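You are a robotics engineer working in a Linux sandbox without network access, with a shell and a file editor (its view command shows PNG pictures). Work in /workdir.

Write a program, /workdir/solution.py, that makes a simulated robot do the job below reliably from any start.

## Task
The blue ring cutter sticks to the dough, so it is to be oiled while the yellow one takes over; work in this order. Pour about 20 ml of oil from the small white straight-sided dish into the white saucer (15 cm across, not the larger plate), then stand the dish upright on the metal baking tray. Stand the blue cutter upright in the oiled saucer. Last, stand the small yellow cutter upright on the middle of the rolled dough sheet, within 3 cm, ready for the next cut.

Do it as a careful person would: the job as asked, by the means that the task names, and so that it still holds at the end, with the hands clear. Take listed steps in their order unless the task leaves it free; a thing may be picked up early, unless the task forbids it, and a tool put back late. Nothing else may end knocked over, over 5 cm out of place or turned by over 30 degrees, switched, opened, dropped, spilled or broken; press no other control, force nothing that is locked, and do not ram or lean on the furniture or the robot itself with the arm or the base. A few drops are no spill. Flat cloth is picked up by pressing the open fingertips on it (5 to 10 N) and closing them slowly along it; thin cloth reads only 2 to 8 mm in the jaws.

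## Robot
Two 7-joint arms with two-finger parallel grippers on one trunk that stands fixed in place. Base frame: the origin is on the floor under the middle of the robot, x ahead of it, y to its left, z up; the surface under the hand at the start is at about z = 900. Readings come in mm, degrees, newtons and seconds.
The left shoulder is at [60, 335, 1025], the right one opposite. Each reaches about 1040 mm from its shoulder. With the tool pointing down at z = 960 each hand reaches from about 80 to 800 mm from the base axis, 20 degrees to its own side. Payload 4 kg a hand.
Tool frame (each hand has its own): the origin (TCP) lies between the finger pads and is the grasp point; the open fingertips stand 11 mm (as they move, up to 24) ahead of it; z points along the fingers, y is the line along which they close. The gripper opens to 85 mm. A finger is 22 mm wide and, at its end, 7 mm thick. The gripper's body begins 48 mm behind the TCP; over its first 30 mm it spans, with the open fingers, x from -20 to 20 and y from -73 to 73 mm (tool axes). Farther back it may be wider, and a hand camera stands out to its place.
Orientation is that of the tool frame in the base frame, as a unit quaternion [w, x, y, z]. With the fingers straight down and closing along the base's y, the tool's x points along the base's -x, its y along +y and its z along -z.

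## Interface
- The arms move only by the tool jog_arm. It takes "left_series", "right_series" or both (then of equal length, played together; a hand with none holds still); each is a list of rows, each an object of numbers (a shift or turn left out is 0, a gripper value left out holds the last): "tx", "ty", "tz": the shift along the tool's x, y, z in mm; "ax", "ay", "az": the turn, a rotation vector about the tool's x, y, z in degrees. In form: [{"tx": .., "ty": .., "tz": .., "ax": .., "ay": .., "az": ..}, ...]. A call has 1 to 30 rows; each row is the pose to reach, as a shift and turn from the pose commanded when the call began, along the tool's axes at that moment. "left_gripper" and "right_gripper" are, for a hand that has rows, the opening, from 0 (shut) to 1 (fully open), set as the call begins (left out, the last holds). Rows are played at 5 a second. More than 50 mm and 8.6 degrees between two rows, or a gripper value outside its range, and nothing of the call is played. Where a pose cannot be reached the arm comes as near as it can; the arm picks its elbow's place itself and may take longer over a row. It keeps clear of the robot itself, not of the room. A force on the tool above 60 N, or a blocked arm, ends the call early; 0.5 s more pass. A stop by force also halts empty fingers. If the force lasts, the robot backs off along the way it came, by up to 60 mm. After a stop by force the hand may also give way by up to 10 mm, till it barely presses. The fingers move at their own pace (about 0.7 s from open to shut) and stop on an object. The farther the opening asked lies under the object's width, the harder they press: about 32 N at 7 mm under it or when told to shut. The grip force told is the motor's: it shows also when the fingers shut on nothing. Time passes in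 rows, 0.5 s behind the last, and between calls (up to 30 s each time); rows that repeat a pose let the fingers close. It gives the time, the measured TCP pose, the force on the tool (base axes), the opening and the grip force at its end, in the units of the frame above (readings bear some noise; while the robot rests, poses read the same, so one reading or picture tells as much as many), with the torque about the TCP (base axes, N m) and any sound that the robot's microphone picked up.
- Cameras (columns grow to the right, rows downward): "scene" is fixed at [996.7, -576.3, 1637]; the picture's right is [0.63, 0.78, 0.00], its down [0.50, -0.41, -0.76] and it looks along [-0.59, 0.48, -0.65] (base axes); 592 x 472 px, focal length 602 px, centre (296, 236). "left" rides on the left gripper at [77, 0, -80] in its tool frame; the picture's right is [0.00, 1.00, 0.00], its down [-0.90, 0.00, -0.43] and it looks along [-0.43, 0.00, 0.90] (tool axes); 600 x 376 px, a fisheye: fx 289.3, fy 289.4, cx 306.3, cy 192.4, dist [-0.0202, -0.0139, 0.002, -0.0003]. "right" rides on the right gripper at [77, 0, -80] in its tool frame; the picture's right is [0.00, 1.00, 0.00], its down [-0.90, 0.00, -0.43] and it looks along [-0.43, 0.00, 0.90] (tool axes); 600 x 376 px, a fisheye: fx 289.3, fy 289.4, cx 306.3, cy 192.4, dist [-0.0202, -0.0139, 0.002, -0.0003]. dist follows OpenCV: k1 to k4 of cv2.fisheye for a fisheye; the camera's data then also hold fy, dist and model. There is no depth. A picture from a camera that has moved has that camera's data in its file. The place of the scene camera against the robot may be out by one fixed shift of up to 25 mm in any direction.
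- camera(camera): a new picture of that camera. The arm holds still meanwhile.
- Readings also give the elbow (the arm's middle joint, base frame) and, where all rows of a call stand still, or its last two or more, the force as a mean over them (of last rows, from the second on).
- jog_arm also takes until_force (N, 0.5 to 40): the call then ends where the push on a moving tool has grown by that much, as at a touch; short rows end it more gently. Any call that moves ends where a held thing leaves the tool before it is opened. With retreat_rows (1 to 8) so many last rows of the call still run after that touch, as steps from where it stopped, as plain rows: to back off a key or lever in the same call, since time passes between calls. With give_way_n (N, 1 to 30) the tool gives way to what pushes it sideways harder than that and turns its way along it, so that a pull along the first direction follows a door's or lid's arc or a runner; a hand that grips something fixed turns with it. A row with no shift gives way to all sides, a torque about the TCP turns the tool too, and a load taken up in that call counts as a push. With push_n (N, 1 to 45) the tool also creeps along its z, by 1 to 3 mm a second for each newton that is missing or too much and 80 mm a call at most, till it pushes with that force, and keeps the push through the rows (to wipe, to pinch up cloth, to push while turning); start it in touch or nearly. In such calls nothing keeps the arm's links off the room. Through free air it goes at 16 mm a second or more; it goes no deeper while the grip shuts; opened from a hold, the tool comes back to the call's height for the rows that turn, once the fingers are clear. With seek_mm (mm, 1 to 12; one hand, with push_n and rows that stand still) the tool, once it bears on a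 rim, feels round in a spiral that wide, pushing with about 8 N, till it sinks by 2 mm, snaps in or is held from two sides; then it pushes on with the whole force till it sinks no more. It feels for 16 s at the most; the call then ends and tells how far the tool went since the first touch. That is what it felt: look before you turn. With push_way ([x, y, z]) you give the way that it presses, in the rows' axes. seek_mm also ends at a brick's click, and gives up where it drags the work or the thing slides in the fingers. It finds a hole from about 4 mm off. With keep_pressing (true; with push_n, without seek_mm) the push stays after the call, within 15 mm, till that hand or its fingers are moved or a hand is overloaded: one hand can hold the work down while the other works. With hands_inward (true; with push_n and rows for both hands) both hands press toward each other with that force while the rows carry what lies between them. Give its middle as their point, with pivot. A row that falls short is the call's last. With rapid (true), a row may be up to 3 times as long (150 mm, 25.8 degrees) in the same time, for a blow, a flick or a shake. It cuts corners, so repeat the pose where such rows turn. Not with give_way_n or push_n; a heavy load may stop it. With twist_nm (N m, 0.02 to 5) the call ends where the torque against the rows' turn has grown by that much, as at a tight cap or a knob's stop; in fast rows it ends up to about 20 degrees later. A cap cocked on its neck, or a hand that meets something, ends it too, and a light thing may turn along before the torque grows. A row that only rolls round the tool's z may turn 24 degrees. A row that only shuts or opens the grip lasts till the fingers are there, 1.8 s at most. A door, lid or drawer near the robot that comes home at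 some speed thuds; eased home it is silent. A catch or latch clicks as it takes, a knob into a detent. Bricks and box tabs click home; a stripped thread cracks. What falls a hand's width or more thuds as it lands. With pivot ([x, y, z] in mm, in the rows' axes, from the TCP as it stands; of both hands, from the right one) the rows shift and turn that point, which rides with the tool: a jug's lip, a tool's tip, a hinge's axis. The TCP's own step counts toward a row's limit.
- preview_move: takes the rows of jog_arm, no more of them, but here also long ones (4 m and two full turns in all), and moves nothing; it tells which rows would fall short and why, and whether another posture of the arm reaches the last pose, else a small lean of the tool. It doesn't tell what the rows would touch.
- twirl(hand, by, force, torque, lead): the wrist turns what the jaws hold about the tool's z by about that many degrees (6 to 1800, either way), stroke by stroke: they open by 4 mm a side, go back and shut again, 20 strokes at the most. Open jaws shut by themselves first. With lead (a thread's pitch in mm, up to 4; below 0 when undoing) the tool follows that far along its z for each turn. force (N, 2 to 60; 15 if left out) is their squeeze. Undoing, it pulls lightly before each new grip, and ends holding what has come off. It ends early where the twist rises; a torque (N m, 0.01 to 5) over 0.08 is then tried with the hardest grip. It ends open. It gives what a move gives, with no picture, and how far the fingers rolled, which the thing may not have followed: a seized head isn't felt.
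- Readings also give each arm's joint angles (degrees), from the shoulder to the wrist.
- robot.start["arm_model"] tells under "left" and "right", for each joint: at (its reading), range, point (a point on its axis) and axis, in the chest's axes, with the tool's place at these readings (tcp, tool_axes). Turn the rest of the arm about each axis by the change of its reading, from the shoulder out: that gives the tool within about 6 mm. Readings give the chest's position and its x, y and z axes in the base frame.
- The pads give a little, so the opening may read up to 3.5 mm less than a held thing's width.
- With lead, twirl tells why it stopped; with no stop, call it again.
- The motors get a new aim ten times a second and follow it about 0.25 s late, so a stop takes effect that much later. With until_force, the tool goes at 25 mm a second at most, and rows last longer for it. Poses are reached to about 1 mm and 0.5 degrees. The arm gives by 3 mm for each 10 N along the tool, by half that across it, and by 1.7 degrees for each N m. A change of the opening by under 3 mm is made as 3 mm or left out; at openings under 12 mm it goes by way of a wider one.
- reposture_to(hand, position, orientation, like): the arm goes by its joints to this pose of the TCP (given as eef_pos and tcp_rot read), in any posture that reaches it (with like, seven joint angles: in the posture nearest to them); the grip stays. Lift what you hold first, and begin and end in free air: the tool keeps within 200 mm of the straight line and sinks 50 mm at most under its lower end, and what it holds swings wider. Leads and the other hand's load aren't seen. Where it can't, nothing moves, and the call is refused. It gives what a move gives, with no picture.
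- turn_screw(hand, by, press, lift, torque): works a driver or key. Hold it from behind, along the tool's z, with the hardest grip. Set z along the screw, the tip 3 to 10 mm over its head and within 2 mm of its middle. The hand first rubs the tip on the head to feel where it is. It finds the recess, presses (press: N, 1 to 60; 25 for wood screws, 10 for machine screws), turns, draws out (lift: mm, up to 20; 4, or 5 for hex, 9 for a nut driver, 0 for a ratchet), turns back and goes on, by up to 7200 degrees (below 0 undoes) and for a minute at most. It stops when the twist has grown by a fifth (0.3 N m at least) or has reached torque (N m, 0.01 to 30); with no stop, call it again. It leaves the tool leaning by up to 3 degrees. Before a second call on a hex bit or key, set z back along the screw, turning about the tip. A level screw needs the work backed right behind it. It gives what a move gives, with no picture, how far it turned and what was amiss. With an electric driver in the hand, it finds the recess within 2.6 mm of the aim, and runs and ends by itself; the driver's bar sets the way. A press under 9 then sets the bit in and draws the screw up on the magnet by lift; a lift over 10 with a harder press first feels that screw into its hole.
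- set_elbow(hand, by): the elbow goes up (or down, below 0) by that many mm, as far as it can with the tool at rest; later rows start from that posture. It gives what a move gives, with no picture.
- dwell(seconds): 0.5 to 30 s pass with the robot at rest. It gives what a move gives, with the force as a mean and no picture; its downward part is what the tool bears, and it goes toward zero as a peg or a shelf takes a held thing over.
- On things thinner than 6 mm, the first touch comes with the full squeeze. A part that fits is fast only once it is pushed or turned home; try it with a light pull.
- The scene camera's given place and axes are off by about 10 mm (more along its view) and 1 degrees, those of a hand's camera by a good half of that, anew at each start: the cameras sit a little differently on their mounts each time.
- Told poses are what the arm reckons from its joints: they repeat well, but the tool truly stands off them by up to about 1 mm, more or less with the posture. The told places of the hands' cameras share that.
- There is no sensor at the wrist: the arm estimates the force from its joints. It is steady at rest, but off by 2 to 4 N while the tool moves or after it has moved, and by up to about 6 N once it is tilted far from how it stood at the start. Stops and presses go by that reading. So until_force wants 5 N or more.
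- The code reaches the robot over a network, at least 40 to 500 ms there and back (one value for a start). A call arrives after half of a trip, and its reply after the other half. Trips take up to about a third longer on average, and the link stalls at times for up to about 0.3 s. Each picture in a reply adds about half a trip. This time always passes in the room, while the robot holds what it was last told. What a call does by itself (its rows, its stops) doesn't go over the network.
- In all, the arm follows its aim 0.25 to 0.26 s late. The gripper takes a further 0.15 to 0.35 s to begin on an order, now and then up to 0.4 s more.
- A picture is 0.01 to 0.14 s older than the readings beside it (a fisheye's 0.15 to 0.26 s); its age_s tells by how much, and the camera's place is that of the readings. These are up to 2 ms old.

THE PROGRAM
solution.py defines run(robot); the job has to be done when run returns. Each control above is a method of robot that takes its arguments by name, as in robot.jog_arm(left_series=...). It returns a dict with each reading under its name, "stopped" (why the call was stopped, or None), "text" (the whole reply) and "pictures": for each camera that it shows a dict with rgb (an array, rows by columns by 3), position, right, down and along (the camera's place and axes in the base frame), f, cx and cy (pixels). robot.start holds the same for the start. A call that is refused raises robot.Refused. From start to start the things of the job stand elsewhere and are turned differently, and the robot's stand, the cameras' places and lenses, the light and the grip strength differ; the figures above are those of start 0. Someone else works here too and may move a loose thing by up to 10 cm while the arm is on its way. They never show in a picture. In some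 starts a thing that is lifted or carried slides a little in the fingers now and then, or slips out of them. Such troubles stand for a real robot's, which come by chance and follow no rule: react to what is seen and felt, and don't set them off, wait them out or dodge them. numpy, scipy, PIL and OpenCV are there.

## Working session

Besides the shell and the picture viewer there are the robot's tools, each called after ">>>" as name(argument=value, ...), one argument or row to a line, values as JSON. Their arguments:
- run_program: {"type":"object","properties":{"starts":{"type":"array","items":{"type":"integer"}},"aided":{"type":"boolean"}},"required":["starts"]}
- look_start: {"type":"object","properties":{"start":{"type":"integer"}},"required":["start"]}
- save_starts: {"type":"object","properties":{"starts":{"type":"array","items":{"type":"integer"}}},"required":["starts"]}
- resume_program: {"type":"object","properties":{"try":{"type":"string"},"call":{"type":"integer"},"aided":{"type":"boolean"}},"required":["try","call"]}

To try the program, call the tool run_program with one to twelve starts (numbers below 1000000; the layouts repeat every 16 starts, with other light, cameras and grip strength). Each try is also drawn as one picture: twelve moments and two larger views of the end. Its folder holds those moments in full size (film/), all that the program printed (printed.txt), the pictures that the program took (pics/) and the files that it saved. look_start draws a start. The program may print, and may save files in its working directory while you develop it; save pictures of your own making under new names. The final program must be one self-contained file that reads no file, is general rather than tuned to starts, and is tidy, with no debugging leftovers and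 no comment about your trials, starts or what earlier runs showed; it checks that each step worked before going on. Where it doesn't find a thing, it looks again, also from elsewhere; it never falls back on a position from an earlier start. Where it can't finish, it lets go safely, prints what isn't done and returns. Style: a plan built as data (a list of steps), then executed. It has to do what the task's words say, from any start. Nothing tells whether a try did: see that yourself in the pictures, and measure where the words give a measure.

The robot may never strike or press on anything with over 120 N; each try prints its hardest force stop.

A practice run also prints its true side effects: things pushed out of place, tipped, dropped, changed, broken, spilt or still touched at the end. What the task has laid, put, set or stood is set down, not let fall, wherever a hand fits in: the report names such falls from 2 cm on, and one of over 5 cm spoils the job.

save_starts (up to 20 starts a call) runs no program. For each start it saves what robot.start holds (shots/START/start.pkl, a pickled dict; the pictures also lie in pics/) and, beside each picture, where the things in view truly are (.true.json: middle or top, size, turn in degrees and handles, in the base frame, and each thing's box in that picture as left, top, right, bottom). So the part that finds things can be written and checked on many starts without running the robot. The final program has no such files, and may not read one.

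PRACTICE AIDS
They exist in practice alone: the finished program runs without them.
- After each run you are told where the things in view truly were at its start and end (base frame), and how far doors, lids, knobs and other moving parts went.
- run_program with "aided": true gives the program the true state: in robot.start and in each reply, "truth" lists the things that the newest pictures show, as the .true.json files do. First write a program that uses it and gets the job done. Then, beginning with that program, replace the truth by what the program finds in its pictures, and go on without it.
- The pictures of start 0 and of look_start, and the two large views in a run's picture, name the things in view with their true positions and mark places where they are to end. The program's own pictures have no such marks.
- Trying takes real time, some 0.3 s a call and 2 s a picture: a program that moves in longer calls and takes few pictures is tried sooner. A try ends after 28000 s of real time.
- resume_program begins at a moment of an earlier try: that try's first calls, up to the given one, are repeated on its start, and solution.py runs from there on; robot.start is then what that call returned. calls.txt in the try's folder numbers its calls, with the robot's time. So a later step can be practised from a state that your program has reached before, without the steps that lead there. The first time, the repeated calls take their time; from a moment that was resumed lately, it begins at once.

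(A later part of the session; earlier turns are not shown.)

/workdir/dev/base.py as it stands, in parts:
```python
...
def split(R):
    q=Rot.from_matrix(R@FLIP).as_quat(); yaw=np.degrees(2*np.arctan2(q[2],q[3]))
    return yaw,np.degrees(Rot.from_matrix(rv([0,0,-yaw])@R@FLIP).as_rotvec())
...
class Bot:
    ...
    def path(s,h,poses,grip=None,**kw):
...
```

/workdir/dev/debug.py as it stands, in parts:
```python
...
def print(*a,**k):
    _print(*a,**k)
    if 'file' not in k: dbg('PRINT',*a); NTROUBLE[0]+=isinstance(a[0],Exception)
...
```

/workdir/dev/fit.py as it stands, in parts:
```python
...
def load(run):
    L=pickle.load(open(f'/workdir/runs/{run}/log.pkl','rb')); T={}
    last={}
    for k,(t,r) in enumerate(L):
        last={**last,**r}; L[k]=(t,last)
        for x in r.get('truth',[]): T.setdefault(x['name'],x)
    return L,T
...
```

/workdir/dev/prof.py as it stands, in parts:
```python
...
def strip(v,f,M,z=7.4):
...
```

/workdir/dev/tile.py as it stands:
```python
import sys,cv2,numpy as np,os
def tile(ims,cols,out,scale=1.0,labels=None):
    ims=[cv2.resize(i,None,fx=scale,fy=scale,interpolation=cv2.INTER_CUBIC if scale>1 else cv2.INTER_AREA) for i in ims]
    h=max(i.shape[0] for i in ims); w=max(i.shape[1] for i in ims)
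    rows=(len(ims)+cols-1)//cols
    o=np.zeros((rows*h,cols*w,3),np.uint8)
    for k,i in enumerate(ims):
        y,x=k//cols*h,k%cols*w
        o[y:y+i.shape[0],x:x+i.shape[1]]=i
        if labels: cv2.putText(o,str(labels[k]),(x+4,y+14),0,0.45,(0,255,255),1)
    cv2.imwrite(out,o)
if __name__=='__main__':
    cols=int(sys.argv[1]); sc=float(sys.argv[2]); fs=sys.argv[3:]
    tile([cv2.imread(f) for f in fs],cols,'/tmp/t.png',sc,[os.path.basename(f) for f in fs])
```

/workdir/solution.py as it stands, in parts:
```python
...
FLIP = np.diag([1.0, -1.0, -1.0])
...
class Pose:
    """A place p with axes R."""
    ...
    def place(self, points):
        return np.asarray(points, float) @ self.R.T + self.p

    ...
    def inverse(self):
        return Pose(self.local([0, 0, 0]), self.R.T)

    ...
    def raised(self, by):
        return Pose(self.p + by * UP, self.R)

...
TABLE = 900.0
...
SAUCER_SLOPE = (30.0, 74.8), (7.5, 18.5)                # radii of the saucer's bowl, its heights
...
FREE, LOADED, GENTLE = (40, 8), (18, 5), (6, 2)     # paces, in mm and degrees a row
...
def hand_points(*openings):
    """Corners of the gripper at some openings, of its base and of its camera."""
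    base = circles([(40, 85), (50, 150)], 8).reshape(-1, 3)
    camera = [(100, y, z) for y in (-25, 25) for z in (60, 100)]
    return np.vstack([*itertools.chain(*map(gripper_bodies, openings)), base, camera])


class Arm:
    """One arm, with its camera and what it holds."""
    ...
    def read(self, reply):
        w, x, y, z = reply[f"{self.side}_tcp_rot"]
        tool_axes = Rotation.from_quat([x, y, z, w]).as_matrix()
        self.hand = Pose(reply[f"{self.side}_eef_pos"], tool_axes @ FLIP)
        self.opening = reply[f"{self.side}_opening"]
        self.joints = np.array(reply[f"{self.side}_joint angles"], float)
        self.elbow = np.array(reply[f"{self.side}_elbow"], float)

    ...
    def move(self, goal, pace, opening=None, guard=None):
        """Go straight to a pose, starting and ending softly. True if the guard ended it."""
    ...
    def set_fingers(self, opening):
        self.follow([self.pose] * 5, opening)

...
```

>>> run_program(
  starts=[5012,5013,5014,5015,5016,5017,5018,5019,5020,5021,5022,5023],
  aided=false,
)

```text
start 5012: the program ran to its end; ended at 267 s after 139 calls; force stops 0; side effects: none; picture: runs/049_start5012/film.png
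truly, at the start (base frame, mm): oil dish middle [473.0, 51.0, 923.0], turned -97.0 degrees; saucer middle [365.0, -129.0, 910.0], turned -13.0 degrees; baking tray middle [376.0, 351.0, 909.0], turned 97.0 degrees; round dough cutter middle [652.0, -82.0, 925.0], turned -83.0 degrees; small dough cutter middle [473.0, -395.0, 917.0], turned 26.0 degrees; dough sheet middle [739.0, -116.0, 904.0]; dough scrap middle [602.0, -195.0, 904.0]; dough round middle [624.0, -154.0, 906.0]; dough round middle [634.0, -214.0, 905.0]; rolling pin middle [780.0, 340.0, 928.0], turned 2.0 degrees
truly, at the end (base frame, mm): oil dish middle [350.0, 257.0, 927.0], turned -32.0 degrees; saucer middle [365.0, -129.0, 910.0], turned -13.0 degrees; baking tray middle [376.0, 351.0, 909.0], turned 97.0 degrees; round dough cutter middle [365.0, -127.0, 923.0], turned -143.0 degrees; small dough cutter middle [744.0, -114.0, 925.0], turned -8.0 degrees; dough sheet middle [739.0, -116.0, 904.0]; large dough cutter middle [610.0, -700.0, 917.0], turned -40.0 degrees
the saucer holds 19.8 ml of oil
the oil dish stands 97 mm from the baking tray's middle, tilted by 1 degrees
the blue cutter stands 2 mm from the saucer's middle, tilted by 2 degrees
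the yellow cutter stands 2 mm from the dough sheet's middle, tilted by 0 degrees

start 5013: the program ran to its end; ended at 275 s after 133 calls; force stops 0; side effects: none; picture: runs/049_start5013/film.png
truly, at the start (base frame, mm): oil dish middle [420.0, 0.0, 923.0], turned -90.0 degrees; saucer middle [421.0, -134.0, 910.0], turned 90.0 degrees; baking tray middle [405.0, 270.0, 909.0], turned -90.0 degrees; round dough cutter middle [652.0, -132.0, 925.0], turned -83.0 degrees; small dough cutter middle [457.0, -393.0, 917.0], turned -97.0 degrees; dough sheet middle [739.0, -166.0, 904.0]; dough scrap middle [602.0, -245.0, 904.0]; dough round middle [624.0, -204.0, 906.0]; dough round middle [634.0, -264.0, 905.0]; rolling pin middle [780.0, 290.0, 928.0], turned 2.0 degrees
truly, at the end (base frame, mm): oil dish middle [369.0, 224.0, 927.0], turned -57.0 degrees; saucer middle [421.0, -134.0, 910.0], turned 90.0 degrees; baking tray middle [405.0, 270.0, 909.0], turned -90.0 degrees; round dough cutter middle [421.0, -133.0, 923.0], turned -72.0 degrees; small dough cutter middle [744.0, -161.0, 925.0], turned -144.0 degrees; dough sheet middle [739.0, -166.0, 904.0]; large dough cutter middle [610.0, -750.0, 917.0], turned -40.0 degrees
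the saucer holds 20.9 ml of oil
the oil dish stands 53 mm from the baking tray's middle, tilted by 1 degrees
the blue cutter stands 0 mm from the saucer's middle, tilted by 1 degrees
the yellow cutter stands 1 mm from the dough sheet's middle, tilted by 1 degrees

start 5014: the program ran to its end; ended at 291 s after 140 calls; force stops 0; side effects: none; picture: runs/049_start5014/film.png
truly, at the start (base frame, mm): oil dish middle [518.0, 61.0, 923.0], turned -83.0 degrees; saucer middle [481.0, -93.0, 910.0], turned -89.0 degrees; baking tray middle [455.0, 320.0, 909.0], turned -90.0 degrees; round dough cutter middle [702.0, -82.0, 925.0], turned -83.0 degrees; small dough cutter middle [331.0, -379.0, 917.0], turned 13.0 degrees; dough sheet middle [789.0, -116.0, 904.0]; dough scrap middle [652.0, -195.0, 904.0]; dough round middle [674.0, -154.0, 906.0]; dough round middle [684.0, -214.0, 905.0]
truly, at the end (base frame, mm): oil dish middle [419.0, 224.0, 927.0], turned -35.0 degrees; saucer middle [481.0, -93.0, 910.0], turned -89.0 degrees; baking tray middle [455.0, 320.0, 909.0], turned -90.0 degrees; round dough cutter middle [481.0, -91.0, 923.0], turned -76.0 degrees; small dough cutter middle [791.0, -111.0, 925.0], turned -80.0 degrees; dough sheet middle [789.0, -116.0, 904.0]; large dough cutter middle [660.0, -700.0, 917.0], turned -40.0 degrees
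truly, parts that move: top left chest drawer slides from 0 (shut) to 475 (open) mm: 0 at the start, 0 to 0 on the way, 0 at the end; right table cupboard door turns from 0 (shut) to 108 (open) degrees: 0 at the start, 0 to 0 on the way, 0 at the end
the saucer holds 20.2 ml of oil
the oil dish stands 101 mm from the baking tray's middle, tilted by 2 degrees
the blue cutter stands 1 mm from the saucer's middle, tilted by 2 degrees
the yellow cutter stands 3 mm from the dough sheet's middle, tilted by 0 degrees

start 5015: the program ran to its end; ended at 270 s after 136 calls; force stops 0; side effects: none; picture: runs/049_start5015/film.png
truly, at the start (base frame, mm): oil dish middle [459.0, 12.0, 923.0], turned 89.0 degrees; saucer middle [457.0, -142.0, 910.0], turned 91.0 degrees; baking tray middle [405.0, 270.0, 909.0], turned -90.0 degrees; round dough cutter middle [652.0, -132.0, 925.0], turned -83.0 degrees; small dough cutter middle [473.0, -291.0, 917.0], turned -109.0 degrees; dough sheet middle [739.0, -166.0, 904.0]; dough scrap middle [602.0, -245.0, 904.0]
truly, at the end (base frame, mm): oil dish middle [369.0, 223.0, 927.0], turned 123.0 degrees; saucer middle [457.0, -142.0, 910.0], turned 91.0 degrees; baking tray middle [405.0, 270.0, 909.0], turned -90.0 degrees; round dough cutter middle [456.0, -141.0, 923.0], turned -72.0 degrees; small dough cutter middle [743.0, -162.0, 925.0], turned -161.0 degrees; dough sheet middle [739.0, -166.0, 904.0]; large dough cutter middle [610.0, -750.0, 917.0], turned -40.0 degrees; top left chest drawer middle [498.0, 525.0, 780.0], slid to 0.0 (shut 0.0, open 475.0)
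truly, parts that move: top left chest drawer slides from 0 (shut) to 475 (open) mm: 0 at the start, 0 to 0 on the way, 0 at the end
the saucer holds 19.7 ml of oil
the oil dish stands 55 mm from the baking tray's middle, tilted by 1 degrees
the blue cutter stands 1 mm from the saucer's middle, tilted by 1 degrees
the yellow cutter stands 1 mm from the dough sheet's middle, tilted by 0 degrees

start 5016: the program ran to its end; ended at 290 s after 125 calls; force stops 0; side effects: none; picture: runs/049_start5016/film.png
truly, at the start (base frame, mm): oil dish middle [480.0, -23.0, 923.0], turned 65.0 degrees; saucer middle [431.0, -249.0, 910.0], turned 134.0 degrees; baking tray middle [411.0, 271.0, 909.0], turned 89.0 degrees; round dough cutter middle [702.0, -182.0, 925.0], turned -83.0 degrees; small dough cutter middle [497.0, -608.0, 917.0], turned -56.0 degrees; dough sheet middle [789.0, -216.0, 904.0]; dough scrap middle [652.0, -295.0, 904.0]; dough round middle [674.0, -254.0, 906.0]; dough round middle [684.0, -314.0, 905.0]
truly, at the end (base frame, mm): oil dish middle [373.0, 224.0, 927.0], turned 99.0 degrees; saucer middle [432.0, -250.0, 910.0], turned 134.0 degrees; baking tray middle [411.0, 271.0, 909.0], turned 89.0 degrees; round dough cutter middle [433.0, -251.0, 923.0], turned -25.0 degrees; small dough cutter middle [792.0, -215.0, 925.0], turned -44.0 degrees; dough sheet middle [789.0, -216.0, 904.0]; large dough cutter middle [660.0, -800.0, 917.0], turned -40.0 degrees
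the saucer holds 20.5 ml of oil
the oil dish stands 57 mm from the baking tray's middle, tilted by 1 degrees
the blue cutter stands 3 mm from the saucer's middle, tilted by 4 degrees
the yellow cutter stands 2 mm from the dough sheet's middle, tilted by 1 degrees

start 5017: the program ran to its end; ended at 522 s after 204 calls; force stops 0; side effects: cutter tipped; cutter on the floor; saucer broken; spilled 11 ml or g; something was spilt; picture: runs/049_start5017/film.png
truly, at the start (base frame, mm): oil dish middle [582.0, 86.0, 923.0], turned -9.0 degrees; saucer middle [443.0, -124.0, 910.0], turned -85.0 degrees; baking tray middle [505.0, 370.0, 909.0], turned -90.0 degrees; round dough cutter middle [752.0, -32.0, 925.0], turned -83.0 degrees; small dough cutter middle [602.0, -417.0, 917.0], turned -87.0 degrees; dough sheet middle [839.0, -66.0, 904.0]
truly, at the end (base frame, mm): oil dish middle [506.0, 376.0, 927.0], turned 30.0 degrees; saucer middle [7893.0, -36051.0, -60010.0], turned -83.0 degrees; baking tray middle [505.0, 370.0, 909.0], turned -90.0 degrees; round dough cutter middle [-1204.0, 729.0, 17.0], turned -99.0 degrees; small dough cutter middle [602.0, -417.0, 917.0], turned -87.0 degrees; dough sheet middle [839.0, -66.0, 904.0]; large dough cutter middle [710.0, -650.0, 917.0], turned -40.0 degrees
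truly, parts that move: top left chest drawer slides from 0 (shut) to 475 (open) mm: 0 at the start, 0 to 0 on the way, 0 at the end; second left chest drawer slides from 0 (shut) to 475 (open) mm: 0 at the start, 0 to 0 on the way, 0 at the end; right table cupboard door turns from 0 (shut) to 108 (open) degrees: 0 at the start, 0 to 0 on the way, 0 at the end
the saucer holds 19.8 ml of oil
the oil dish stands 4 mm from the baking tray's middle, tilted by 1 degrees
the saucer is nowhere to be seen
the saucer is nowhere to be seen
the saucer is nowhere to be seen
the saucer is nowhere to be seen
the saucer is nowhere to be seen
the saucer is nowhere to be seen
the saucer is nowhere to be seen
not done: stand the blue cutter in the saucer
not done: stand the yellow cutter on the dough's middle
not done: see that all stands in its place

start 5018: the program ran to its end; ended at 316 s after 132 calls; force stops 0; side effects: none; picture: runs/049_start5018/film.png
truly, at the start (base frame, mm): oil dish middle [337.0, 34.0, 923.0], turned -5.0 degrees; saucer middle [330.0, -272.0, 910.0], turned 176.0 degrees; baking tray middle [405.0, 320.0, 909.0], turned -90.0 degrees; round dough cutter middle [652.0, -82.0, 925.0], turned -83.0 degrees; small dough cutter middle [465.0, -286.0, 917.0], turned 135.0 degrees; dough sheet middle [739.0, -116.0, 904.0]; dough scrap middle [602.0, -195.0, 904.0]; dough round middle [634.0, -214.0, 905.0]; dough round middle [624.0, -154.0, 906.0]
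truly, at the end (base frame, mm): oil dish middle [367.0, 275.0, 927.0], turned 64.0 degrees; saucer middle [330.0, -272.0, 910.0], turned 176.0 degrees; baking tray middle [405.0, 320.0, 909.0], turned -90.0 degrees; round dough cutter middle [330.0, -271.0, 923.0], turned 167.0 degrees; small dough cutter middle [740.0, -114.0, 925.0], turned -155.0 degrees; dough sheet middle [739.0, -116.0, 904.0]; large dough cutter middle [610.0, -700.0, 917.0], turned -40.0 degrees; top left chest drawer middle [498.0, 575.0, 780.0], slid to 0.0 (shut 0.0, open 475.0)
truly, parts that move: top left chest drawer slides from 0 (shut) to 475 (open) mm: 0 at the start, 0 to 0 on the way, 0 at the end; left table cupboard door turns from 0 (shut) to 108 (open) degrees: 0 at the start, 0 to 0 on the way, 0 at the end; right table cupboard door turns from 0 (shut) to 108 (open) degrees: 0 at the start, 0 to 0 on the way, 0 at the end
the saucer holds 20.4 ml of oil
the oil dish stands 58 mm from the baking tray's middle, tilted by 1 degrees
the blue cutter stands 1 mm from the saucer's middle, tilted by 2 degrees
the yellow cutter stands 1 mm from the dough sheet's middle, tilted by 1 degrees

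start 5019: the program ran to its end; ended at 309 s after 142 calls; force stops 0; side effects: none; picture: runs/049_start5019/film.png
truly, at the start (base frame, mm): oil dish middle [550.0, 27.0, 923.0], turned -95.0 degrees; saucer middle [500.0, -110.0, 910.0], turned -90.0 degrees; baking tray middle [505.0, 320.0, 909.0], turned -90.0 degrees; round dough cutter middle [752.0, -82.0, 925.0], turned -83.0 degrees; small dough cutter middle [442.0, -233.0, 917.0], turned 150.0 degrees; dough sheet middle [839.0, -116.0, 904.0]; dough scrap middle [702.0, -195.0, 904.0]
truly, at the end (base frame, mm): oil dish middle [505.0, 322.0, 927.0], turned -57.0 degrees; saucer middle [500.0, -110.0, 910.0], turned -90.0 degrees; baking tray middle [505.0, 320.0, 909.0], turned -90.0 degrees; round dough cutter middle [498.0, -108.0, 923.0], turned -103.0 degrees; small dough cutter middle [842.0, -113.0, 925.0], turned 69.0 degrees; dough sheet middle [839.0, -116.0, 905.0]; large dough cutter middle [710.0, -700.0, 917.0], turned -40.0 degrees
truly, parts that move: top left chest drawer slides from 0 (shut) to 475 (open) mm: 0 at the start, 0 to 0 on the way, 0 at the end; second left chest drawer slides from 0 (shut) to 475 (open) mm: 0 at the start, 0 to 0 on the way, 0 at the end
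the saucer holds 20.3 ml of oil
the oil dish stands 0 mm from the baking tray's middle, tilted by 1 degrees
the blue cutter stands 2 mm from the saucer's middle, tilted by 2 degrees
the yellow cutter stands 1 mm from the dough sheet's middle, tilted by 1 degrees

start 5020: the program ran to its end; ended at 326 s after 142 calls; force stops 0; side effects: none; picture: runs/049_start5020/film.png
truly, at the start (base frame, mm): oil dish middle [540.0, 56.0, 923.0], turned 165.0 degrees; saucer middle [434.0, -100.0, 910.0], turned -98.0 degrees; baking tray middle [505.0, 320.0, 909.0], turned -90.0 degrees; round dough cutter middle [752.0, -82.0, 925.0], turned -83.0 degrees; small dough cutter middle [613.0, -125.0, 917.0], turned 86.0 degrees; dough sheet middle [839.0, -116.0, 904.0]; dough scrap middle [702.0, -195.0, 904.0]; dough round middle [724.0, -154.0, 906.0]; dough round middle [734.0, -214.0, 905.0]
truly, at the end (base frame, mm): oil dish middle [508.0, 326.0, 927.0], turned -162.0 degrees; saucer middle [434.0, -100.0, 910.0], turned -98.0 degrees; baking tray middle [505.0, 320.0, 909.0], turned -90.0 degrees; round dough cutter middle [434.0, -100.0, 923.0], turned -61.0 degrees; small dough cutter middle [843.0, -112.0, 925.0], turned 120.0 degrees; dough sheet middle [839.0, -116.0, 904.0]; large dough cutter middle [710.0, -700.0, 917.0], turned -40.0 degrees
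truly, parts that move: top left chest drawer slides from 0 (shut) to 475 (open) mm: 0 at the start, 0 to 0 on the way, 0 at the end; second left chest drawer slides from 0 (shut) to 475 (open) mm: 0 at the start, 0 to 0 on the way, 0 at the end
the saucer holds 20.1 ml of oil
the oil dish stands 8 mm from the baking tray's middle, tilted by 0 degrees
the blue cutter stands 0 mm from the saucer's middle, tilted by 2 degrees
the yellow cutter stands 1 mm from the dough sheet's middle, tilted by 1 degrees

start 5021: the program ran to its end; ended at 301 s after 146 calls; force stops 0; side effects: none; picture: runs/049_start5021/film.png
truly, at the start (base frame, mm): oil dish middle [406.0, -94.0, 923.0], turned -167.0 degrees; saucer middle [571.0, -238.0, 910.0], turned -88.0 degrees; baking tray middle [489.0, 266.0, 909.0], turned 93.0 degrees; round dough cutter middle [752.0, -182.0, 925.0], turned -83.0 degrees; small dough cutter middle [405.0, -277.0, 917.0], turned -103.0 degrees; dough sheet middle [839.0, -216.0, 904.0]; dough scrap middle [702.0, -295.0, 904.0]; dough round middle [724.0, -254.0, 906.0]; dough round middle [734.0, -314.0, 905.0]
truly, at the end (base frame, mm): oil dish middle [458.0, 215.0, 927.0], turned -84.0 degrees; saucer middle [571.0, -238.0, 910.0], turned -88.0 degrees; baking tray middle [489.0, 266.0, 909.0], turned 93.0 degrees; round dough cutter middle [572.0, -237.0, 923.0], turned -65.0 degrees; small dough cutter middle [841.0, -212.0, 925.0], turned 178.0 degrees; dough sheet middle [839.0, -216.0, 904.0]
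truly, parts that move: top left chest drawer slides from 0 (shut) to 475 (open) mm: 0 at the start, 0 to 0 on the way, 0 at the end; left table cupboard door turns from 0 (shut) to 108 (open) degrees: 0 at the start, 0 to 0 on the way, 0 at the end; right table cupboard door turns from 0 (shut) to 108 (open) degrees: 0 at the start, 0 to 0 on the way, 0 at the end
the saucer holds 19.3 ml of oil
the oil dish stands 59 mm from the baking tray's middle, tilted by 1 degrees
the blue cutter stands 1 mm from the saucer's middle, tilted by 1 degrees
the yellow cutter is not between the fingers
the yellow cutter stands 2 mm from the dough sheet's middle, tilted by 1 degrees

start 5022: the program ran to its end; ended at 290 s after 134 calls; force stops 0; side effects: none; picture: runs/049_start5022/film.png
truly, at the start (base frame, mm): oil dish middle [432.0, -46.0, 923.0], turned 74.0 degrees; saucer middle [527.0, -247.0, 910.0], turned 90.0 degrees; baking tray middle [505.0, 220.0, 909.0], turned -90.0 degrees; round dough cutter middle [752.0, -182.0, 925.0], turned -83.0 degrees; small dough cutter middle [422.0, -505.0, 917.0], turned -114.0 degrees; dough sheet middle [839.0, -216.0, 904.0]; dough scrap middle [702.0, -295.0, 904.0]; dough round middle [724.0, -254.0, 906.0]
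truly, at the end (base frame, mm): oil dish middle [470.0, 174.0, 927.0], turned 109.0 degrees; saucer middle [527.0, -247.0, 910.0], turned 90.0 degrees; baking tray middle [505.0, 220.0, 909.0], turned -90.0 degrees; round dough cutter middle [527.0, -246.0, 923.0], turned -56.0 degrees; small dough cutter middle [841.0, -212.0, 925.0], turned -150.0 degrees; dough sheet middle [839.0, -216.0, 904.0]
truly, parts that move: left table cupboard door turns from 0 (shut) to 108 (open) degrees: 0 at the start, 0 to 0 on the way, 0 at the end; top left chest drawer slides from 0 (shut) to 475 (open) mm: 0 at the start, 0 to 0 on the way, 0 at the end; right table cupboard door turns from 0 (shut) to 108 (open) degrees: 0 at the start, 0 to 0 on the way, 0 at the end
the saucer holds 19.6 ml of oil
the oil dish stands 55 mm from the baking tray's middle, tilted by 1 degrees
the blue cutter stands 1 mm from the saucer's middle, tilted by 3 degrees
the yellow cutter stands 2 mm from the dough sheet's middle, tilted by 1 degrees

start 5023: the program ran to its end; ended at 315 s after 151 calls; force stops 0; side effects: none; picture: runs/049_start5023/film.png
truly, at the start (base frame, mm): oil dish middle [448.0, -47.0, 923.0], turned -173.0 degrees; saucer middle [491.0, -185.0, 910.0], turned 91.0 degrees; baking tray middle [455.0, 220.0, 909.0], turned -90.0 degrees; round dough cutter middle [702.0, -182.0, 925.0], turned -83.0 degrees; small dough cutter middle [378.0, -462.0, 917.0], turned 175.0 degrees; dough sheet middle [789.0, -216.0, 904.0]
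truly, at the end (base frame, mm): oil dish middle [455.0, 219.0, 927.0], turned -98.0 degrees; saucer middle [491.0, -185.0, 910.0], turned 91.0 degrees; baking tray middle [455.0, 220.0, 909.0], turned -90.0 degrees; round dough cutter middle [491.0, -184.0, 923.0], turned -79.0 degrees; small dough cutter middle [792.0, -213.0, 925.0], turned 137.0 degrees; dough sheet middle [789.0, -216.0, 904.0]; large dough cutter middle [660.0, -800.0, 917.0], turned -40.0 degrees
truly, parts that move: left table cupboard door turns from 0 (shut) to 108 (open) degrees: 0 at the start, 0 to 0 on the way, 0 at the end; top left chest drawer slides from 0 (shut) to 475 (open) mm: 0 at the start, 0 to 0 on the way, 0 at the end; second left chest drawer slides from 0 (shut) to 475 (open) mm: 0 at the start, 0 to 0 on the way, 0 at the end; right table cupboard door turns from 0 (shut) to 108 (open) degrees: 0 at the start, 0 to 0 on the way, 0 at the end
the saucer holds 20.3 ml of oil
the oil dish stands 3 mm from the baking tray's middle, tilted by 1 degrees
the blue cutter stands 1 mm from the saucer's middle, tilted by 1 degrees
the yellow cutter slipped in the fingers
the yellow cutter stands 2 mm from the dough sheet's middle, tilted by 0 degrees
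```

```bash
cd /workdir && cmp final.py solution.py && cp solution.py final_049.py; ls runs/049_start5017/film; sed -n 70,112p runs/049_start5017/calls.txt; python3 - <<'E'
import sys,glob,cv2,os,json,numpy as np
d='runs/049_start5017'
calls=[l.split() for l in open(d+'/calls.txt') if l.strip() and l.split()[0].isdigit()]
cams=[c for c in calls if c[-1]=='camera']
pics=[p for p in sorted(glob.glob(d+'/pics/*.png')) if not os.path.basename(p).startswith('000')]
for c,p in zip(cams,pics):
    j=json.load(open(p[:-4]+'.json')) if os.path.exists(p[:-4]+'.json') else {}
    if 165<float(c[1])<270: print('  ',c[0],c[1],os.path.basename(p),np.round(j.get('position',[0]),1))
E
```

```text
00_0s.png
01_45s.png
02_75s.png
03_99s.png
04_148s.png
05_212s.png
06_278s.png
07_345s.png
08_414s.png
09_449s.png
10_484s.png
11_522s.png
70 180.0 s camera
71 184.1 s jog_arm
72 184.4 s camera
73 188.5 s jog_arm
74 188.9 s camera
75 192.9 s jog_arm
76 195.3 s jog_arm
77 198.5 s jog_arm
78 198.9 s camera
79 200.1 s camera
80 205.4 s jog_arm
81 205.8 s camera
82 208.2 s jog_arm
83 211.6 s jog_arm
84 211.9 s camera
85 215.2 s jog_arm
86 215.6 s camera
87 218.4 s jog_arm
88 221.1 s jog_arm
89 223.2 s jog_arm
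90 225.8 s jog_arm
91 226.2 s camera
92 229.1 s jog_arm
93 229.5 s camera
94 235.2 s jog_arm
95 235.6 s camera
96 238.2 s jog_arm
97 238.5 s camera
98 241.8 s jog_arm
99 242.2 s camera
100 246.1 s jog_arm
101 246.5 s camera
102 249.6 s jog_arm
103 252.5 s jog_arm
104 254.8 s jog_arm
105 255.1 s camera
106 261.1 s jog_arm
107 261.4 s camera
108 268.2 s jog_arm
109 268.6 s camera
110 271.4 s jog_arm
111 271.8 s camera
112 277.3 s jog_arm
   68 175.1 089_left.png [ 551.5  419.  1082.4]
   70 180.0 092_left.png [ 558.9  421.6 1054.3]
   72 184.4 094_left.png [ 559.3  422.3 1044.6]
   74 188.9 096_left.png [ 562.3  427.8 1045. ]
   78 198.9 101_left.png [ 495.4  352.8 1214.2]
   79 200.1 102_scene.png [ 848.3 -558.8 1743.7]
   81 205.8 104_left.png [ 770.8  -45.1 1113.5]
   84 211.9 108_left.png [ 772.2  -45.6 1073.1]
   86 215.6 110_left.png [ 771.   -46.5 1042.5]
   91 226.2 116_left.png [ 770.9  -46.7 1045.4]
   93 229.5 118_left.png [ 771.4  -47.  1064.6]
   95 235.6 121_left.png [ 462.5 -131.7 1064. ]
   97 238.5 123_left.png [ 463.2 -134.  1054.8]
   99 242.2 125_left.png [ 469.7 -130.5 1040.6]
   101 246.5 127_left.png [ 470.2 -132.  1034.4]
   105 255.1 132_left.png [ 434.7 -126.7 1115.3]
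   107 261.4 134_scene.png [ 848.3 -558.8 1743.7]
   109 268.6 136_left.png [ 432.7 -117.9 1199.3]
```

View /workdir/runs/049_start5017/film.png

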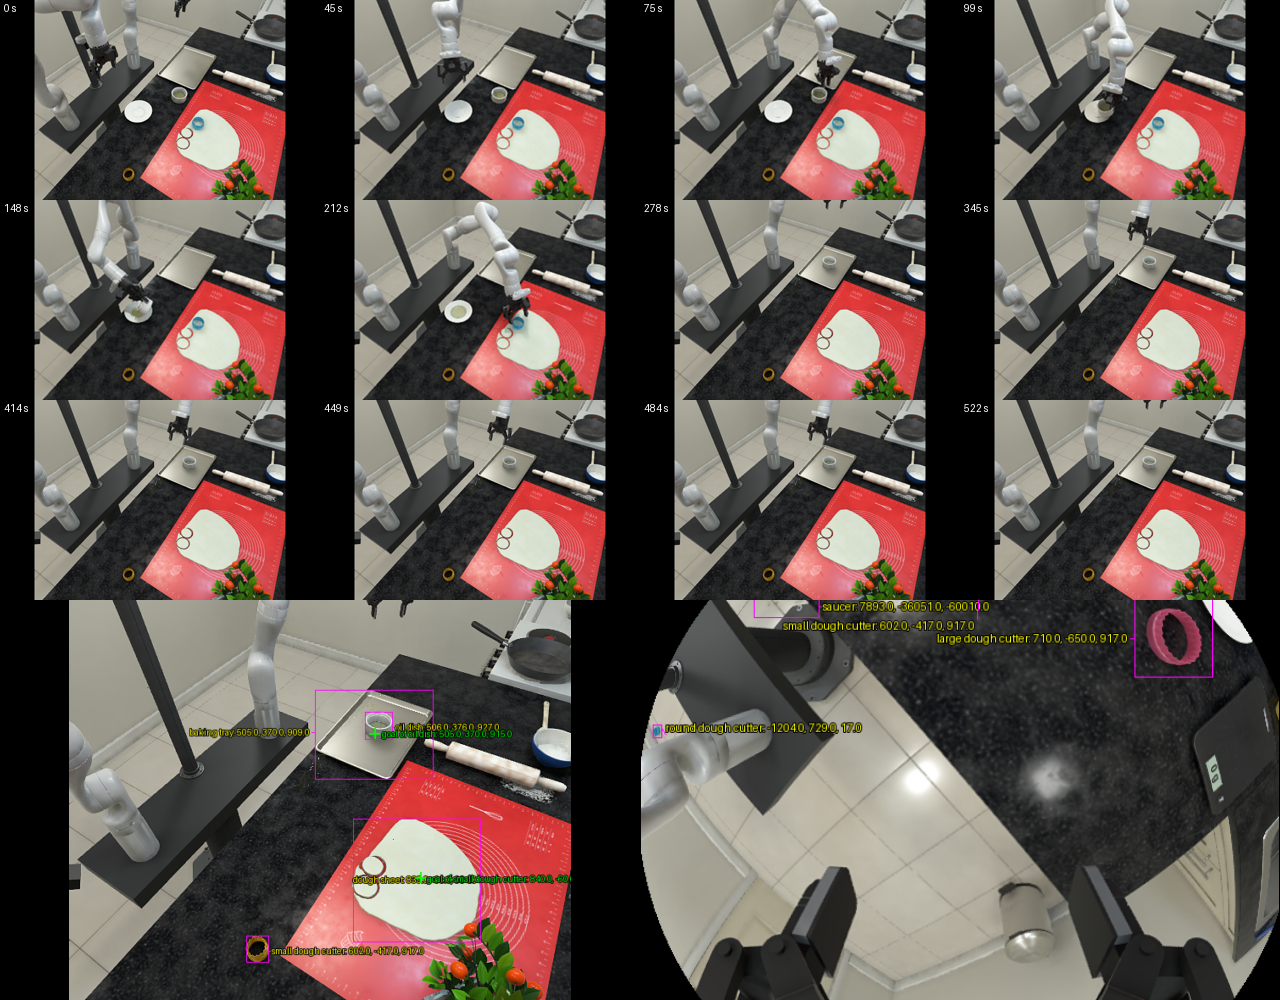

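```bash
cd /workdir && python3 - <<'E'
import sys,glob,cv2,os
sys.path.insert(0,'dev')
from tile import tile
fs=[f'runs/049_start5017/pics/{k}_left.png' for k in (110,116,118,121,123,125,127,132)]+['runs/049_start5017/pics/134_scene.png']
tile([cv2.imread(f) for f in fs],3,'/tmp/t.png',1.0,[f[-13:] for f in fs])
E
ls runs/049_start5017 runs/049_start5017/pics | head -20; cat runs/049_start5017/pics/127_left.json
```

```text
runs/049_start5017:
calls.txt
film
film.png
pics
printed.txt
solution.py

runs/049_start5017/pics:
000_left.json
000_left.png
000_right.json
000_right.png
000_scene.json
000_scene.png
006_scene.json
006_scene.png
009_left.json
009_left.png
012_left.json
{"position": [470.2, -132.0, 1034.4], "right": [-0.1786, -0.9839, -0.001], "down": [-0.9836, 0.1785, -0.0269], "along": [0.0266, -0.0038, -0.9996], "f": 289.3, "cx": 306.3, "cy": 192.4, "fy": 289.4, "dist": [-0.0202, -0.0139, 0.002, -0.0003], "model": "fisheye", "age_s": 0.182}
```

View /tmp/t.png

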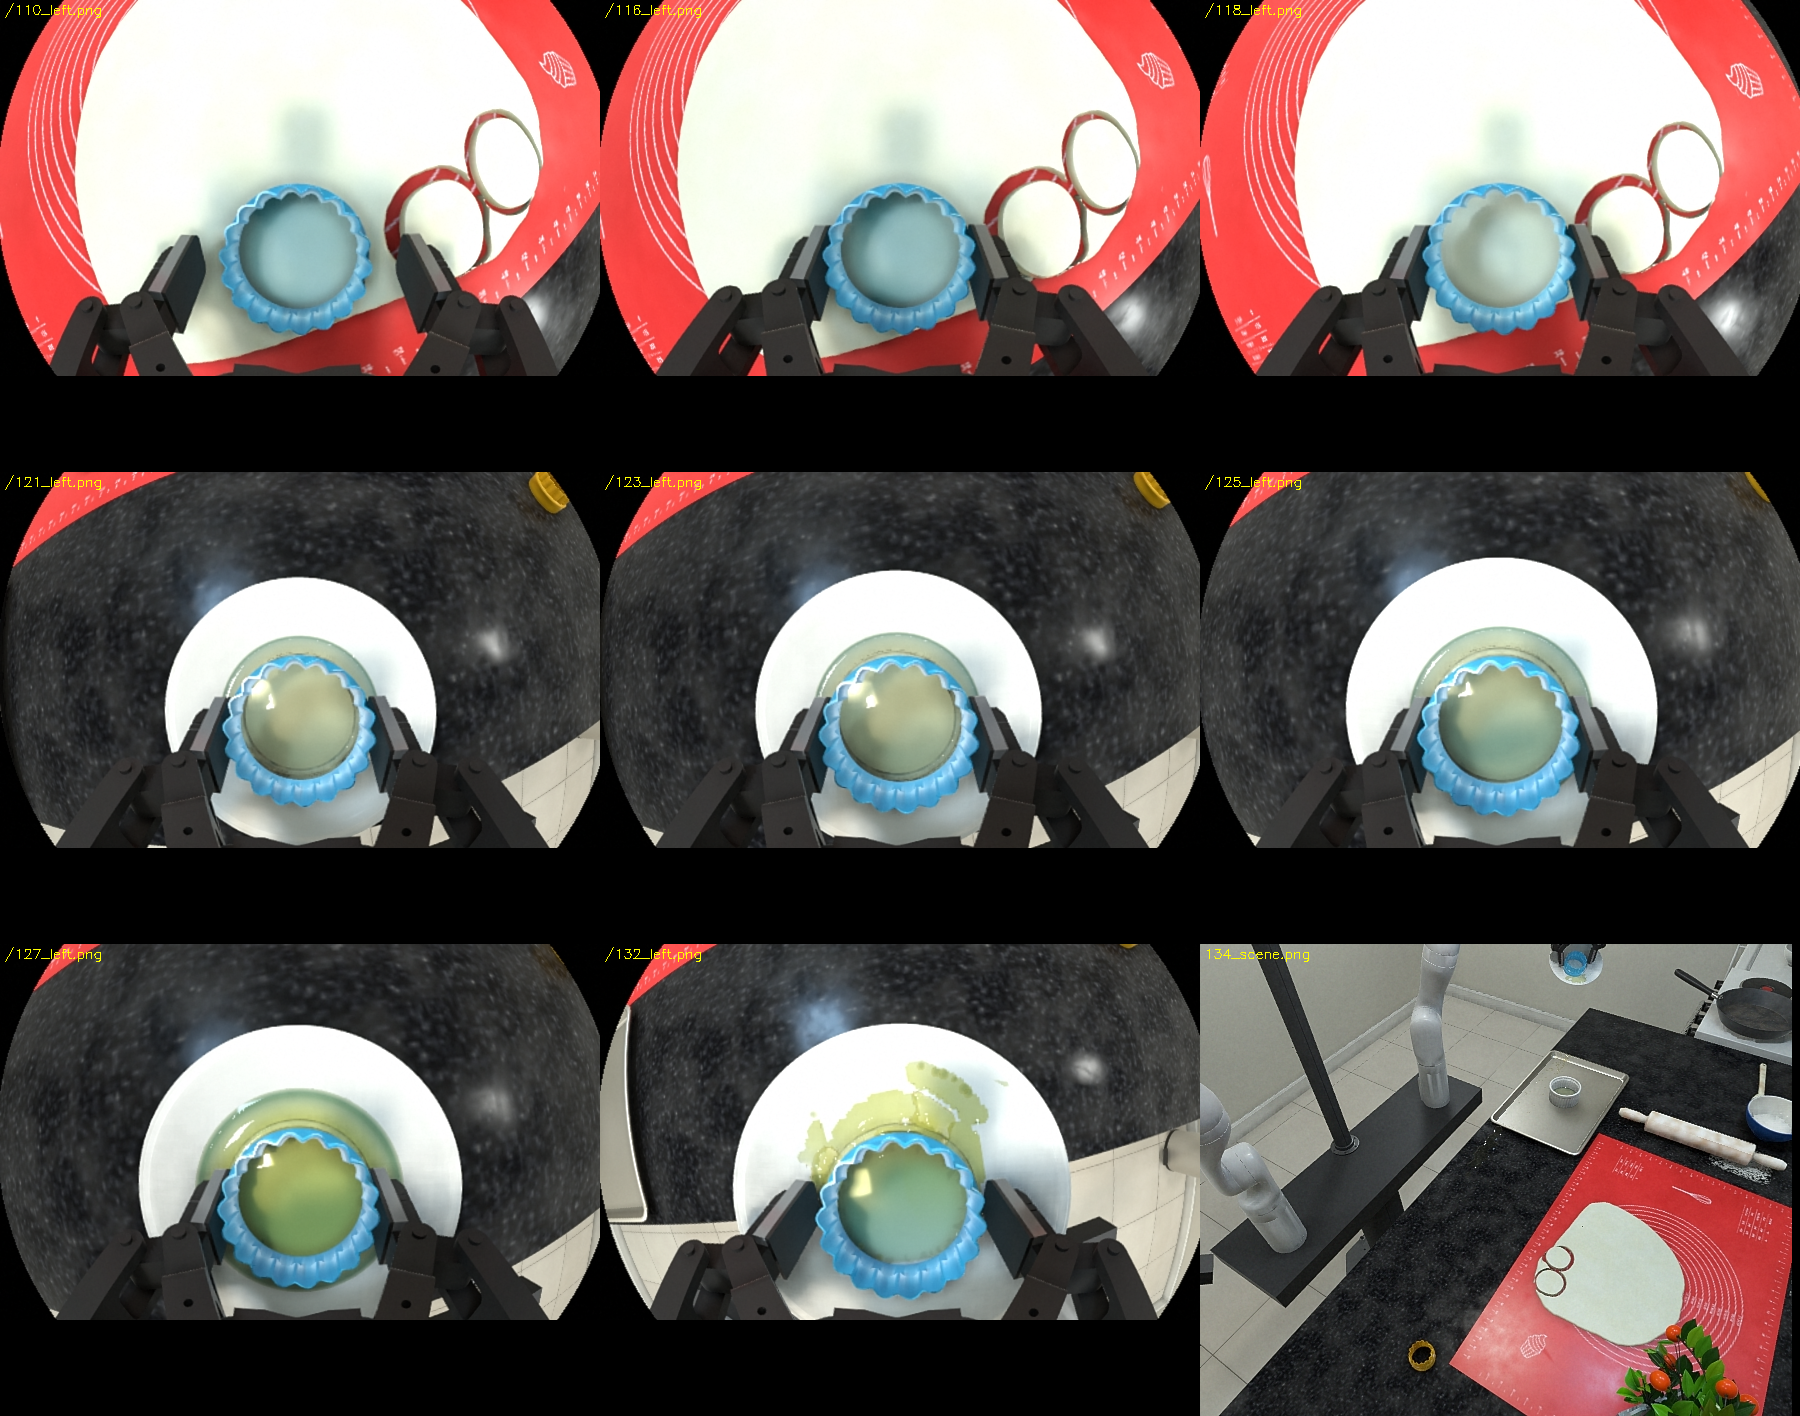

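```bash
cd /workdir && cat > dev/t_clear.py <<'E'
import sys,glob,os,json,re,numpy as np
sys.path.insert(0,'.')
import final_049 as F
from scipy.spatial.transform import Rotation
# camera axes in the hand frame
tool=np.array([[0,1,0],[-0.9026,0,-0.4305],[-0.4305,0,0.9026]]).T
CAM=F.Pose(F.CAMERA,F.FLIP@tool)
def hand(j):
    R=Rotation.from_matrix(np.array([j['right'],j['down'],j['along']]).T).as_matrix()
    return F.Pose(j['position'],R)@CAM.inverse()
SAUCERS={}
out=[]
for d in sorted(sum((glob.glob(f'runs/{r}_start*') for r in sys.argv[1:]),[])):
    s=int(d.split('start')[1]); js=[p for p in sorted(glob.glob(d+'/pics/*.json')) if 'scene' not in p and 'true' not in p and '/000' not in p]
    H=[hand(json.load(open(p))) for p in js]
    # the release in the saucer: lowest picture of the first descent that follows a grip over the dough
    k=next((i for i,h in enumerate(H) if h.p[0]>590 and h.p[2]<945),None)
    if k is None: continue
    while H[k].p[0]>590 and np.hypot(*(H[k].p-H[k-1].p)[:2])<60: k+=1
    e=k
    while e+1<len(H) and H[e+1].p[2]<H[e].p[2]+3 and np.hypot(*(H[e+1].p-H[e].p)[:2])<30: e+=1
    h=H[e]; c=h.place([0,0,-12]); r=[]
    for o in (60,70,83):
        P=h.place(F.hand_points(o)); g=900+np.interp(np.hypot(*(P-c)[:,:2].T),*F.SAUCER_SLOPE); r.append((P[:,2]-g).min())
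    out.append((r[0],f'{d[5:]} {os.path.basename(js[e])} tcp z {h.p[2]:.1f} lean {h.tilt:.0f} clearance at 60/70/83: {np.round(r,1)}'))
out.sort()
print(len(out)); print('\n'.join(x for _,x in out[:16])); print('...'); print('\n'.join(x for _,x in out[20::8]))
E
python3 dev/t_clear.py 022 032 034 035 039 049
cat > dev/exp_wedge.py <<'E'


# ---- experiment: resume just before the blue cutter is let go in the saucer
def run(robot):
    arm=Arm(robot,'left')
    def show(what):
        r=robot.dwell(seconds=0.5); arm.read(r); c=robot.camera(camera='left')
        t={x['name']:(x['centre'],x.get('tilt')) for x in c.get('truth',[]) if x['name'] in('saucer','round dough cutter')}
        print(what,'opening',arm.opening,'grip',r['left_grasp_force'],'tcp',np.round(arm.hand.p,1),'F',r['left_ft_force'],t,flush=True)
    show('start')
    arm.set_fingers(83); show('open')
    arm.move(arm.hand.raised(4),GENTLE); show('up 4')
    if arm.opening<80:
        arm.move(arm.hand.raised(-4),GENTLE)
        arm.set_fingers(64); show('back to 64')
        arm.move(arm.hand.raised(6),GENTLE); show('up 6')
        arm.set_fingers(83); show('open again')
    arm.move(arm.hand.raised(15),GENTLE); show('up 15')
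E
cat final_049.py dev/exp_wedge.py > solution.py
```

```text
71
022_start1006 124_right.json tcp z 931.8 lean 21 clearance at 60/70/83: [-2.7 -2.4 -1.5]
049_start5016 114_right.json tcp z 927.5 lean 9 clearance at 60/70/83: [-2.4 -1.3  0.6]
049_start5015 128_right.json tcp z 927.0 lean 1 clearance at 60/70/83: [-1.7 -0.6  1.4]
039_start4011 116_left.json tcp z 931.0 lean 31 clearance at 60/70/83: [-1.4 -0.9  0.1]
034_start2018 107_right.json tcp z 932.1 lean 7 clearance at 60/70/83: [-0.9 -0.4  0.6]
032_start2007 119_right.json tcp z 932.1 lean 7 clearance at 60/70/83: [-0.7 -0.3  0.8]
032_start2010 113_right.json tcp z 929.9 lean 13 clearance at 60/70/83: [-0.1  0.9  2.8]
035_start3004 110_left.json tcp z 932.4 lean 30 clearance at 60/70/83: [0.2 0.7 1.8]
034_start2016 109_right.json tcp z 933.2 lean 13 clearance at 60/70/83: [0.2 0.8 2. ]
035_start3009 124_right.json tcp z 932.9 lean 21 clearance at 60/70/83: [0.4 1.  2.3]
032_start2005 122_right.json tcp z 933.0 lean 6 clearance at 60/70/83: [0.6 1.1 2.3]
039_start4010 124_right.json tcp z 933.2 lean 20 clearance at 60/70/83: [0.7 1.4 2.7]
049_start5020 125_left.json tcp z 932.6 lean 28 clearance at 60/70/83: [1.2 1.8 3.1]
022_start1012 121_right.json tcp z 932.5 lean 4 clearance at 60/70/83: [1.4 2.2 3.6]
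035_start3007 122_right.json tcp z 933.7 lean 11 clearance at 60/70/83: [1.4 2.1 3.6]
034_start2014 131_right.json tcp z 934.0 lean 20 clearance at 60/70/83: [1.7 2.3 3.6]
...
035_start3011 112_right.json tcp z 933.6 lean 10 clearance at 60/70/83: [1.9 2.7 4.3]
032_start2011 297_left.json tcp z 933.6 lean 30 clearance at 60/70/83: [3.1 3.8 5.3]
032_start2002 121_right.json tcp z 934.5 lean 3 clearance at 60/70/83: [4.  4.8 6.4]
039_start4005 118_right.json tcp z 934.8 lean 3 clearance at 60/70/83: [4.4 5.3 6.9]
032_start2001 133_right.json tcp z 935.2 lean 20 clearance at 60/70/83: [4.7 5.7 7.4]
039_start4003 126_right.json tcp z 935.6 lean 10 clearance at 60/70/83: [5.7 6.7 8.6]
049_start5013 125_right.json tcp z 935.8 lean 0 clearance at 60/70/83: [ 7.1  8.2 10.1]
```

>>> resume_program(
  try="049_start5017",
  call=101,
  aided=true,
)

```text
start 5017: the program ran to its end; ended at 262 s after 11 calls; force stops 0; side effects: saucer was pushed out of place; saucer is still touched; picture: runs/050_start5017/film.png
truly, at the start (base frame, mm): oil dish middle [582.0, 86.0, 923.0], turned -9.0 degrees; saucer middle [443.0, -124.0, 910.0], turned -85.0 degrees; baking tray middle [505.0, 370.0, 909.0], turned -90.0 degrees; round dough cutter middle [752.0, -32.0, 925.0], turned -83.0 degrees; small dough cutter middle [602.0, -417.0, 917.0], turned -87.0 degrees; dough sheet middle [839.0, -66.0, 904.0]
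truly, at the end (base frame, mm): oil dish middle [506.0, 376.0, 927.0], turned 30.0 degrees; saucer middle [441.0, -125.0, 932.0], turned -85.0 degrees; baking tray middle [505.0, 370.0, 909.0], turned -90.0 degrees; round dough cutter middle [440.0, -125.0, 946.0], turned -64.0 degrees; small dough cutter middle [602.0, -417.0, 917.0], turned -87.0 degrees; dough sheet middle [839.0, -66.0, 904.0]; dough scrap middle [702.0, -145.0, 904.0]; dough round middle [724.0, -104.0, 906.0]; dough round middle [734.0, -164.0, 905.0]; large dough cutter middle [710.0, -650.0, 917.0], turned -40.0 degrees
truly, parts that move: top left chest drawer slides from 0 (shut) to 475 (open) mm: 0 at the start, 0 to 0 on the way, 0 at the end; second left chest drawer slides from 0 (shut) to 475 (open) mm: 0 at the start, 0 to 0 on the way, 0 at the end; right table cupboard door turns from 0 (shut) to 108 (open) degrees: 0 at the start, 0 to 0 on the way, 0 at the end
start opening 60.0 grip 31.8 tcp [ 438.6 -124.   928.4] F [-0.8, 1.5, 2.3] {'saucer': ([443.0, -124.0, 910.0], 0), 'round dough cutter': ([442.0, -124.0, 925.0], 1)}
open opening 84.7 grip 0.0 tcp [ 438.7 -124.   925.3] F [-2.1, 0.6, -0.1] {'saucer': ([441.0, -124.0, 914.0], 0), 'round dough cutter': ([440.0, -125.0, 927.0], 0)}
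up 4 opening 84.7 grip 0.1 tcp [ 438.9 -124.   929.1] F [-1.7, 1.1, -4.0] {'saucer': ([441.0, -124.0, 918.0], 1), 'round dough cutter': ([440.0, -125.0, 931.0], 1)}
up 15 opening 84.7 grip 0.1 tcp [ 438.9 -124.3  944. ] F [0.1, -0.6, -2.7] {'saucer': ([441.0, -125.0, 932.0], 1), 'round dough cutter': ([440.0, -125.0, 946.0], 1)}
```

```bash
cd /workdir && cat > dev/exp_wedge.py <<'E'


# ---- experiment: resume just before the blue cutter is let go in the saucer
def run(robot):
    arm=Arm(robot,'left'); low=arm.hand
    def room():
        P=arm.hand.place(hand_points(60,83))
        return round(float((P[:,2]-TABLE-np.interp(np.hypot(P[:,0]-443,P[:,1]+124),*SAUCER_SLOPE)).min()),1)
    def show(what):
        c=robot.camera(camera='left')
        t={x['name']:(x['centre'],x.get('tilt')) for x in c.get('truth',[]) if x['name'] in('saucer','round dough cutter')}
        print(what,'opening',arm.opening,'z %.1f'%arm.hand.p[2],'room',room(),t,flush=True)
    show('start')
    arm.set_fingers(83); show('open'); low=arm.hand
    arm.move(arm.hand.raised(20),GENTLE); show('up 20')
    arm.move(low.raised(-2),GENTLE,guard=6); show('down')
    arm.set_fingers(64); show('back to 64')
    arm.move(arm.hand.raised(8),GENTLE); show('up 8')
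    arm.set_fingers(83); show('open again')
    arm.move(arm.hand.raised(15),GENTLE); show('up 15')
E
cat final_049.py dev/exp_wedge.py > solution.py; grep -n "let_go\|set_down" src/*.py
```

```text
src/c_arm.py:199:    def let_go(self):
src/d_job.py:454:    def set_down(self, arm, stand):
src/d_job.py:468:        arm.let_go()
src/d_job.py:477:        self.set_down(arm, refuge)
src/d_job.py:488:                    arm.let_go()
src/d_job.py:495:                self.set_down(arm, aimed(self.footing(arm.pose.p), arm.pose.yaw))
src/d_job.py:589:        self.set_down(arm, goal)
```

>>> resume_program(
  try="049_start5017",
  call=101,
  aided=true,
)

```text
start 5017: the program ran to its end; ended at 270 s after 15 calls; force stops 0; side effects: none; picture: runs/051_start5017/film.png
truly, at the start (base frame, mm): oil dish middle [582.0, 86.0, 923.0], turned -9.0 degrees; saucer middle [443.0, -124.0, 910.0], turned -85.0 degrees; baking tray middle [505.0, 370.0, 909.0], turned -90.0 degrees; round dough cutter middle [752.0, -32.0, 925.0], turned -83.0 degrees; small dough cutter middle [602.0, -417.0, 917.0], turned -87.0 degrees; dough sheet middle [839.0, -66.0, 904.0]
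truly, at the end (base frame, mm): oil dish middle [506.0, 376.0, 927.0], turned 30.0 degrees; saucer middle [440.0, -126.0, 910.0], turned -85.0 degrees; baking tray middle [505.0, 370.0, 909.0], turned -90.0 degrees; round dough cutter middle [440.0, -125.0, 923.0], turned -63.0 degrees; small dough cutter middle [602.0, -417.0, 917.0], turned -87.0 degrees; dough sheet middle [839.0, -66.0, 904.0]; dough scrap middle [702.0, -145.0, 904.0]; dough round middle [724.0, -104.0, 906.0]; dough round middle [734.0, -164.0, 905.0]; large dough cutter middle [710.0, -650.0, 917.0], turned -40.0 degrees
start opening 60.0 z 928.5 room -2.1 {'saucer': ([443.0, -124.0, 910.0], 0), 'round dough cutter': ([442.0, -124.0, 925.0], 1)}
open opening 83.6 z 926.9 room -3.8 {'saucer': ([440.0, -126.0, 910.0], 0), 'round dough cutter': ([440.0, -125.0, 923.0], 0)}
up 20 opening 83.6 z 946.0 room 15.5 {'saucer': ([440.0, -126.0, 910.0], 0), 'round dough cutter': ([440.0, -125.0, 923.0], 0)}
down opening 84.0 z 926.4 room -4.5 {'saucer': ([440.0, -126.0, 910.0], 0), 'round dough cutter': ([440.0, -125.0, 923.0], 0)}
back to 64 opening 64.0 z 927.2 room -3.7 {'saucer': ([440.0, -126.0, 910.0], 0), 'round dough cutter': ([440.0, -125.0, 923.0], 0)}
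up 8 opening 64.0 z 933.2 room 2.5 {'saucer': ([440.0, -126.0, 910.0], 0), 'round dough cutter': ([440.0, -125.0, 923.0], 0)}
open again opening 83.2 z 933.1 room 2.4 {'saucer': ([440.0, -126.0, 910.0], 0), 'round dough cutter': ([440.0, -125.0, 923.0], 0)}
up 15 opening 83.2 z 947.8 room 17.0 {'saucer': ([440.0, -126.0, 910.0], 0), 'round dough cutter': ([440.0, -125.0, 923.0], 0)}
```

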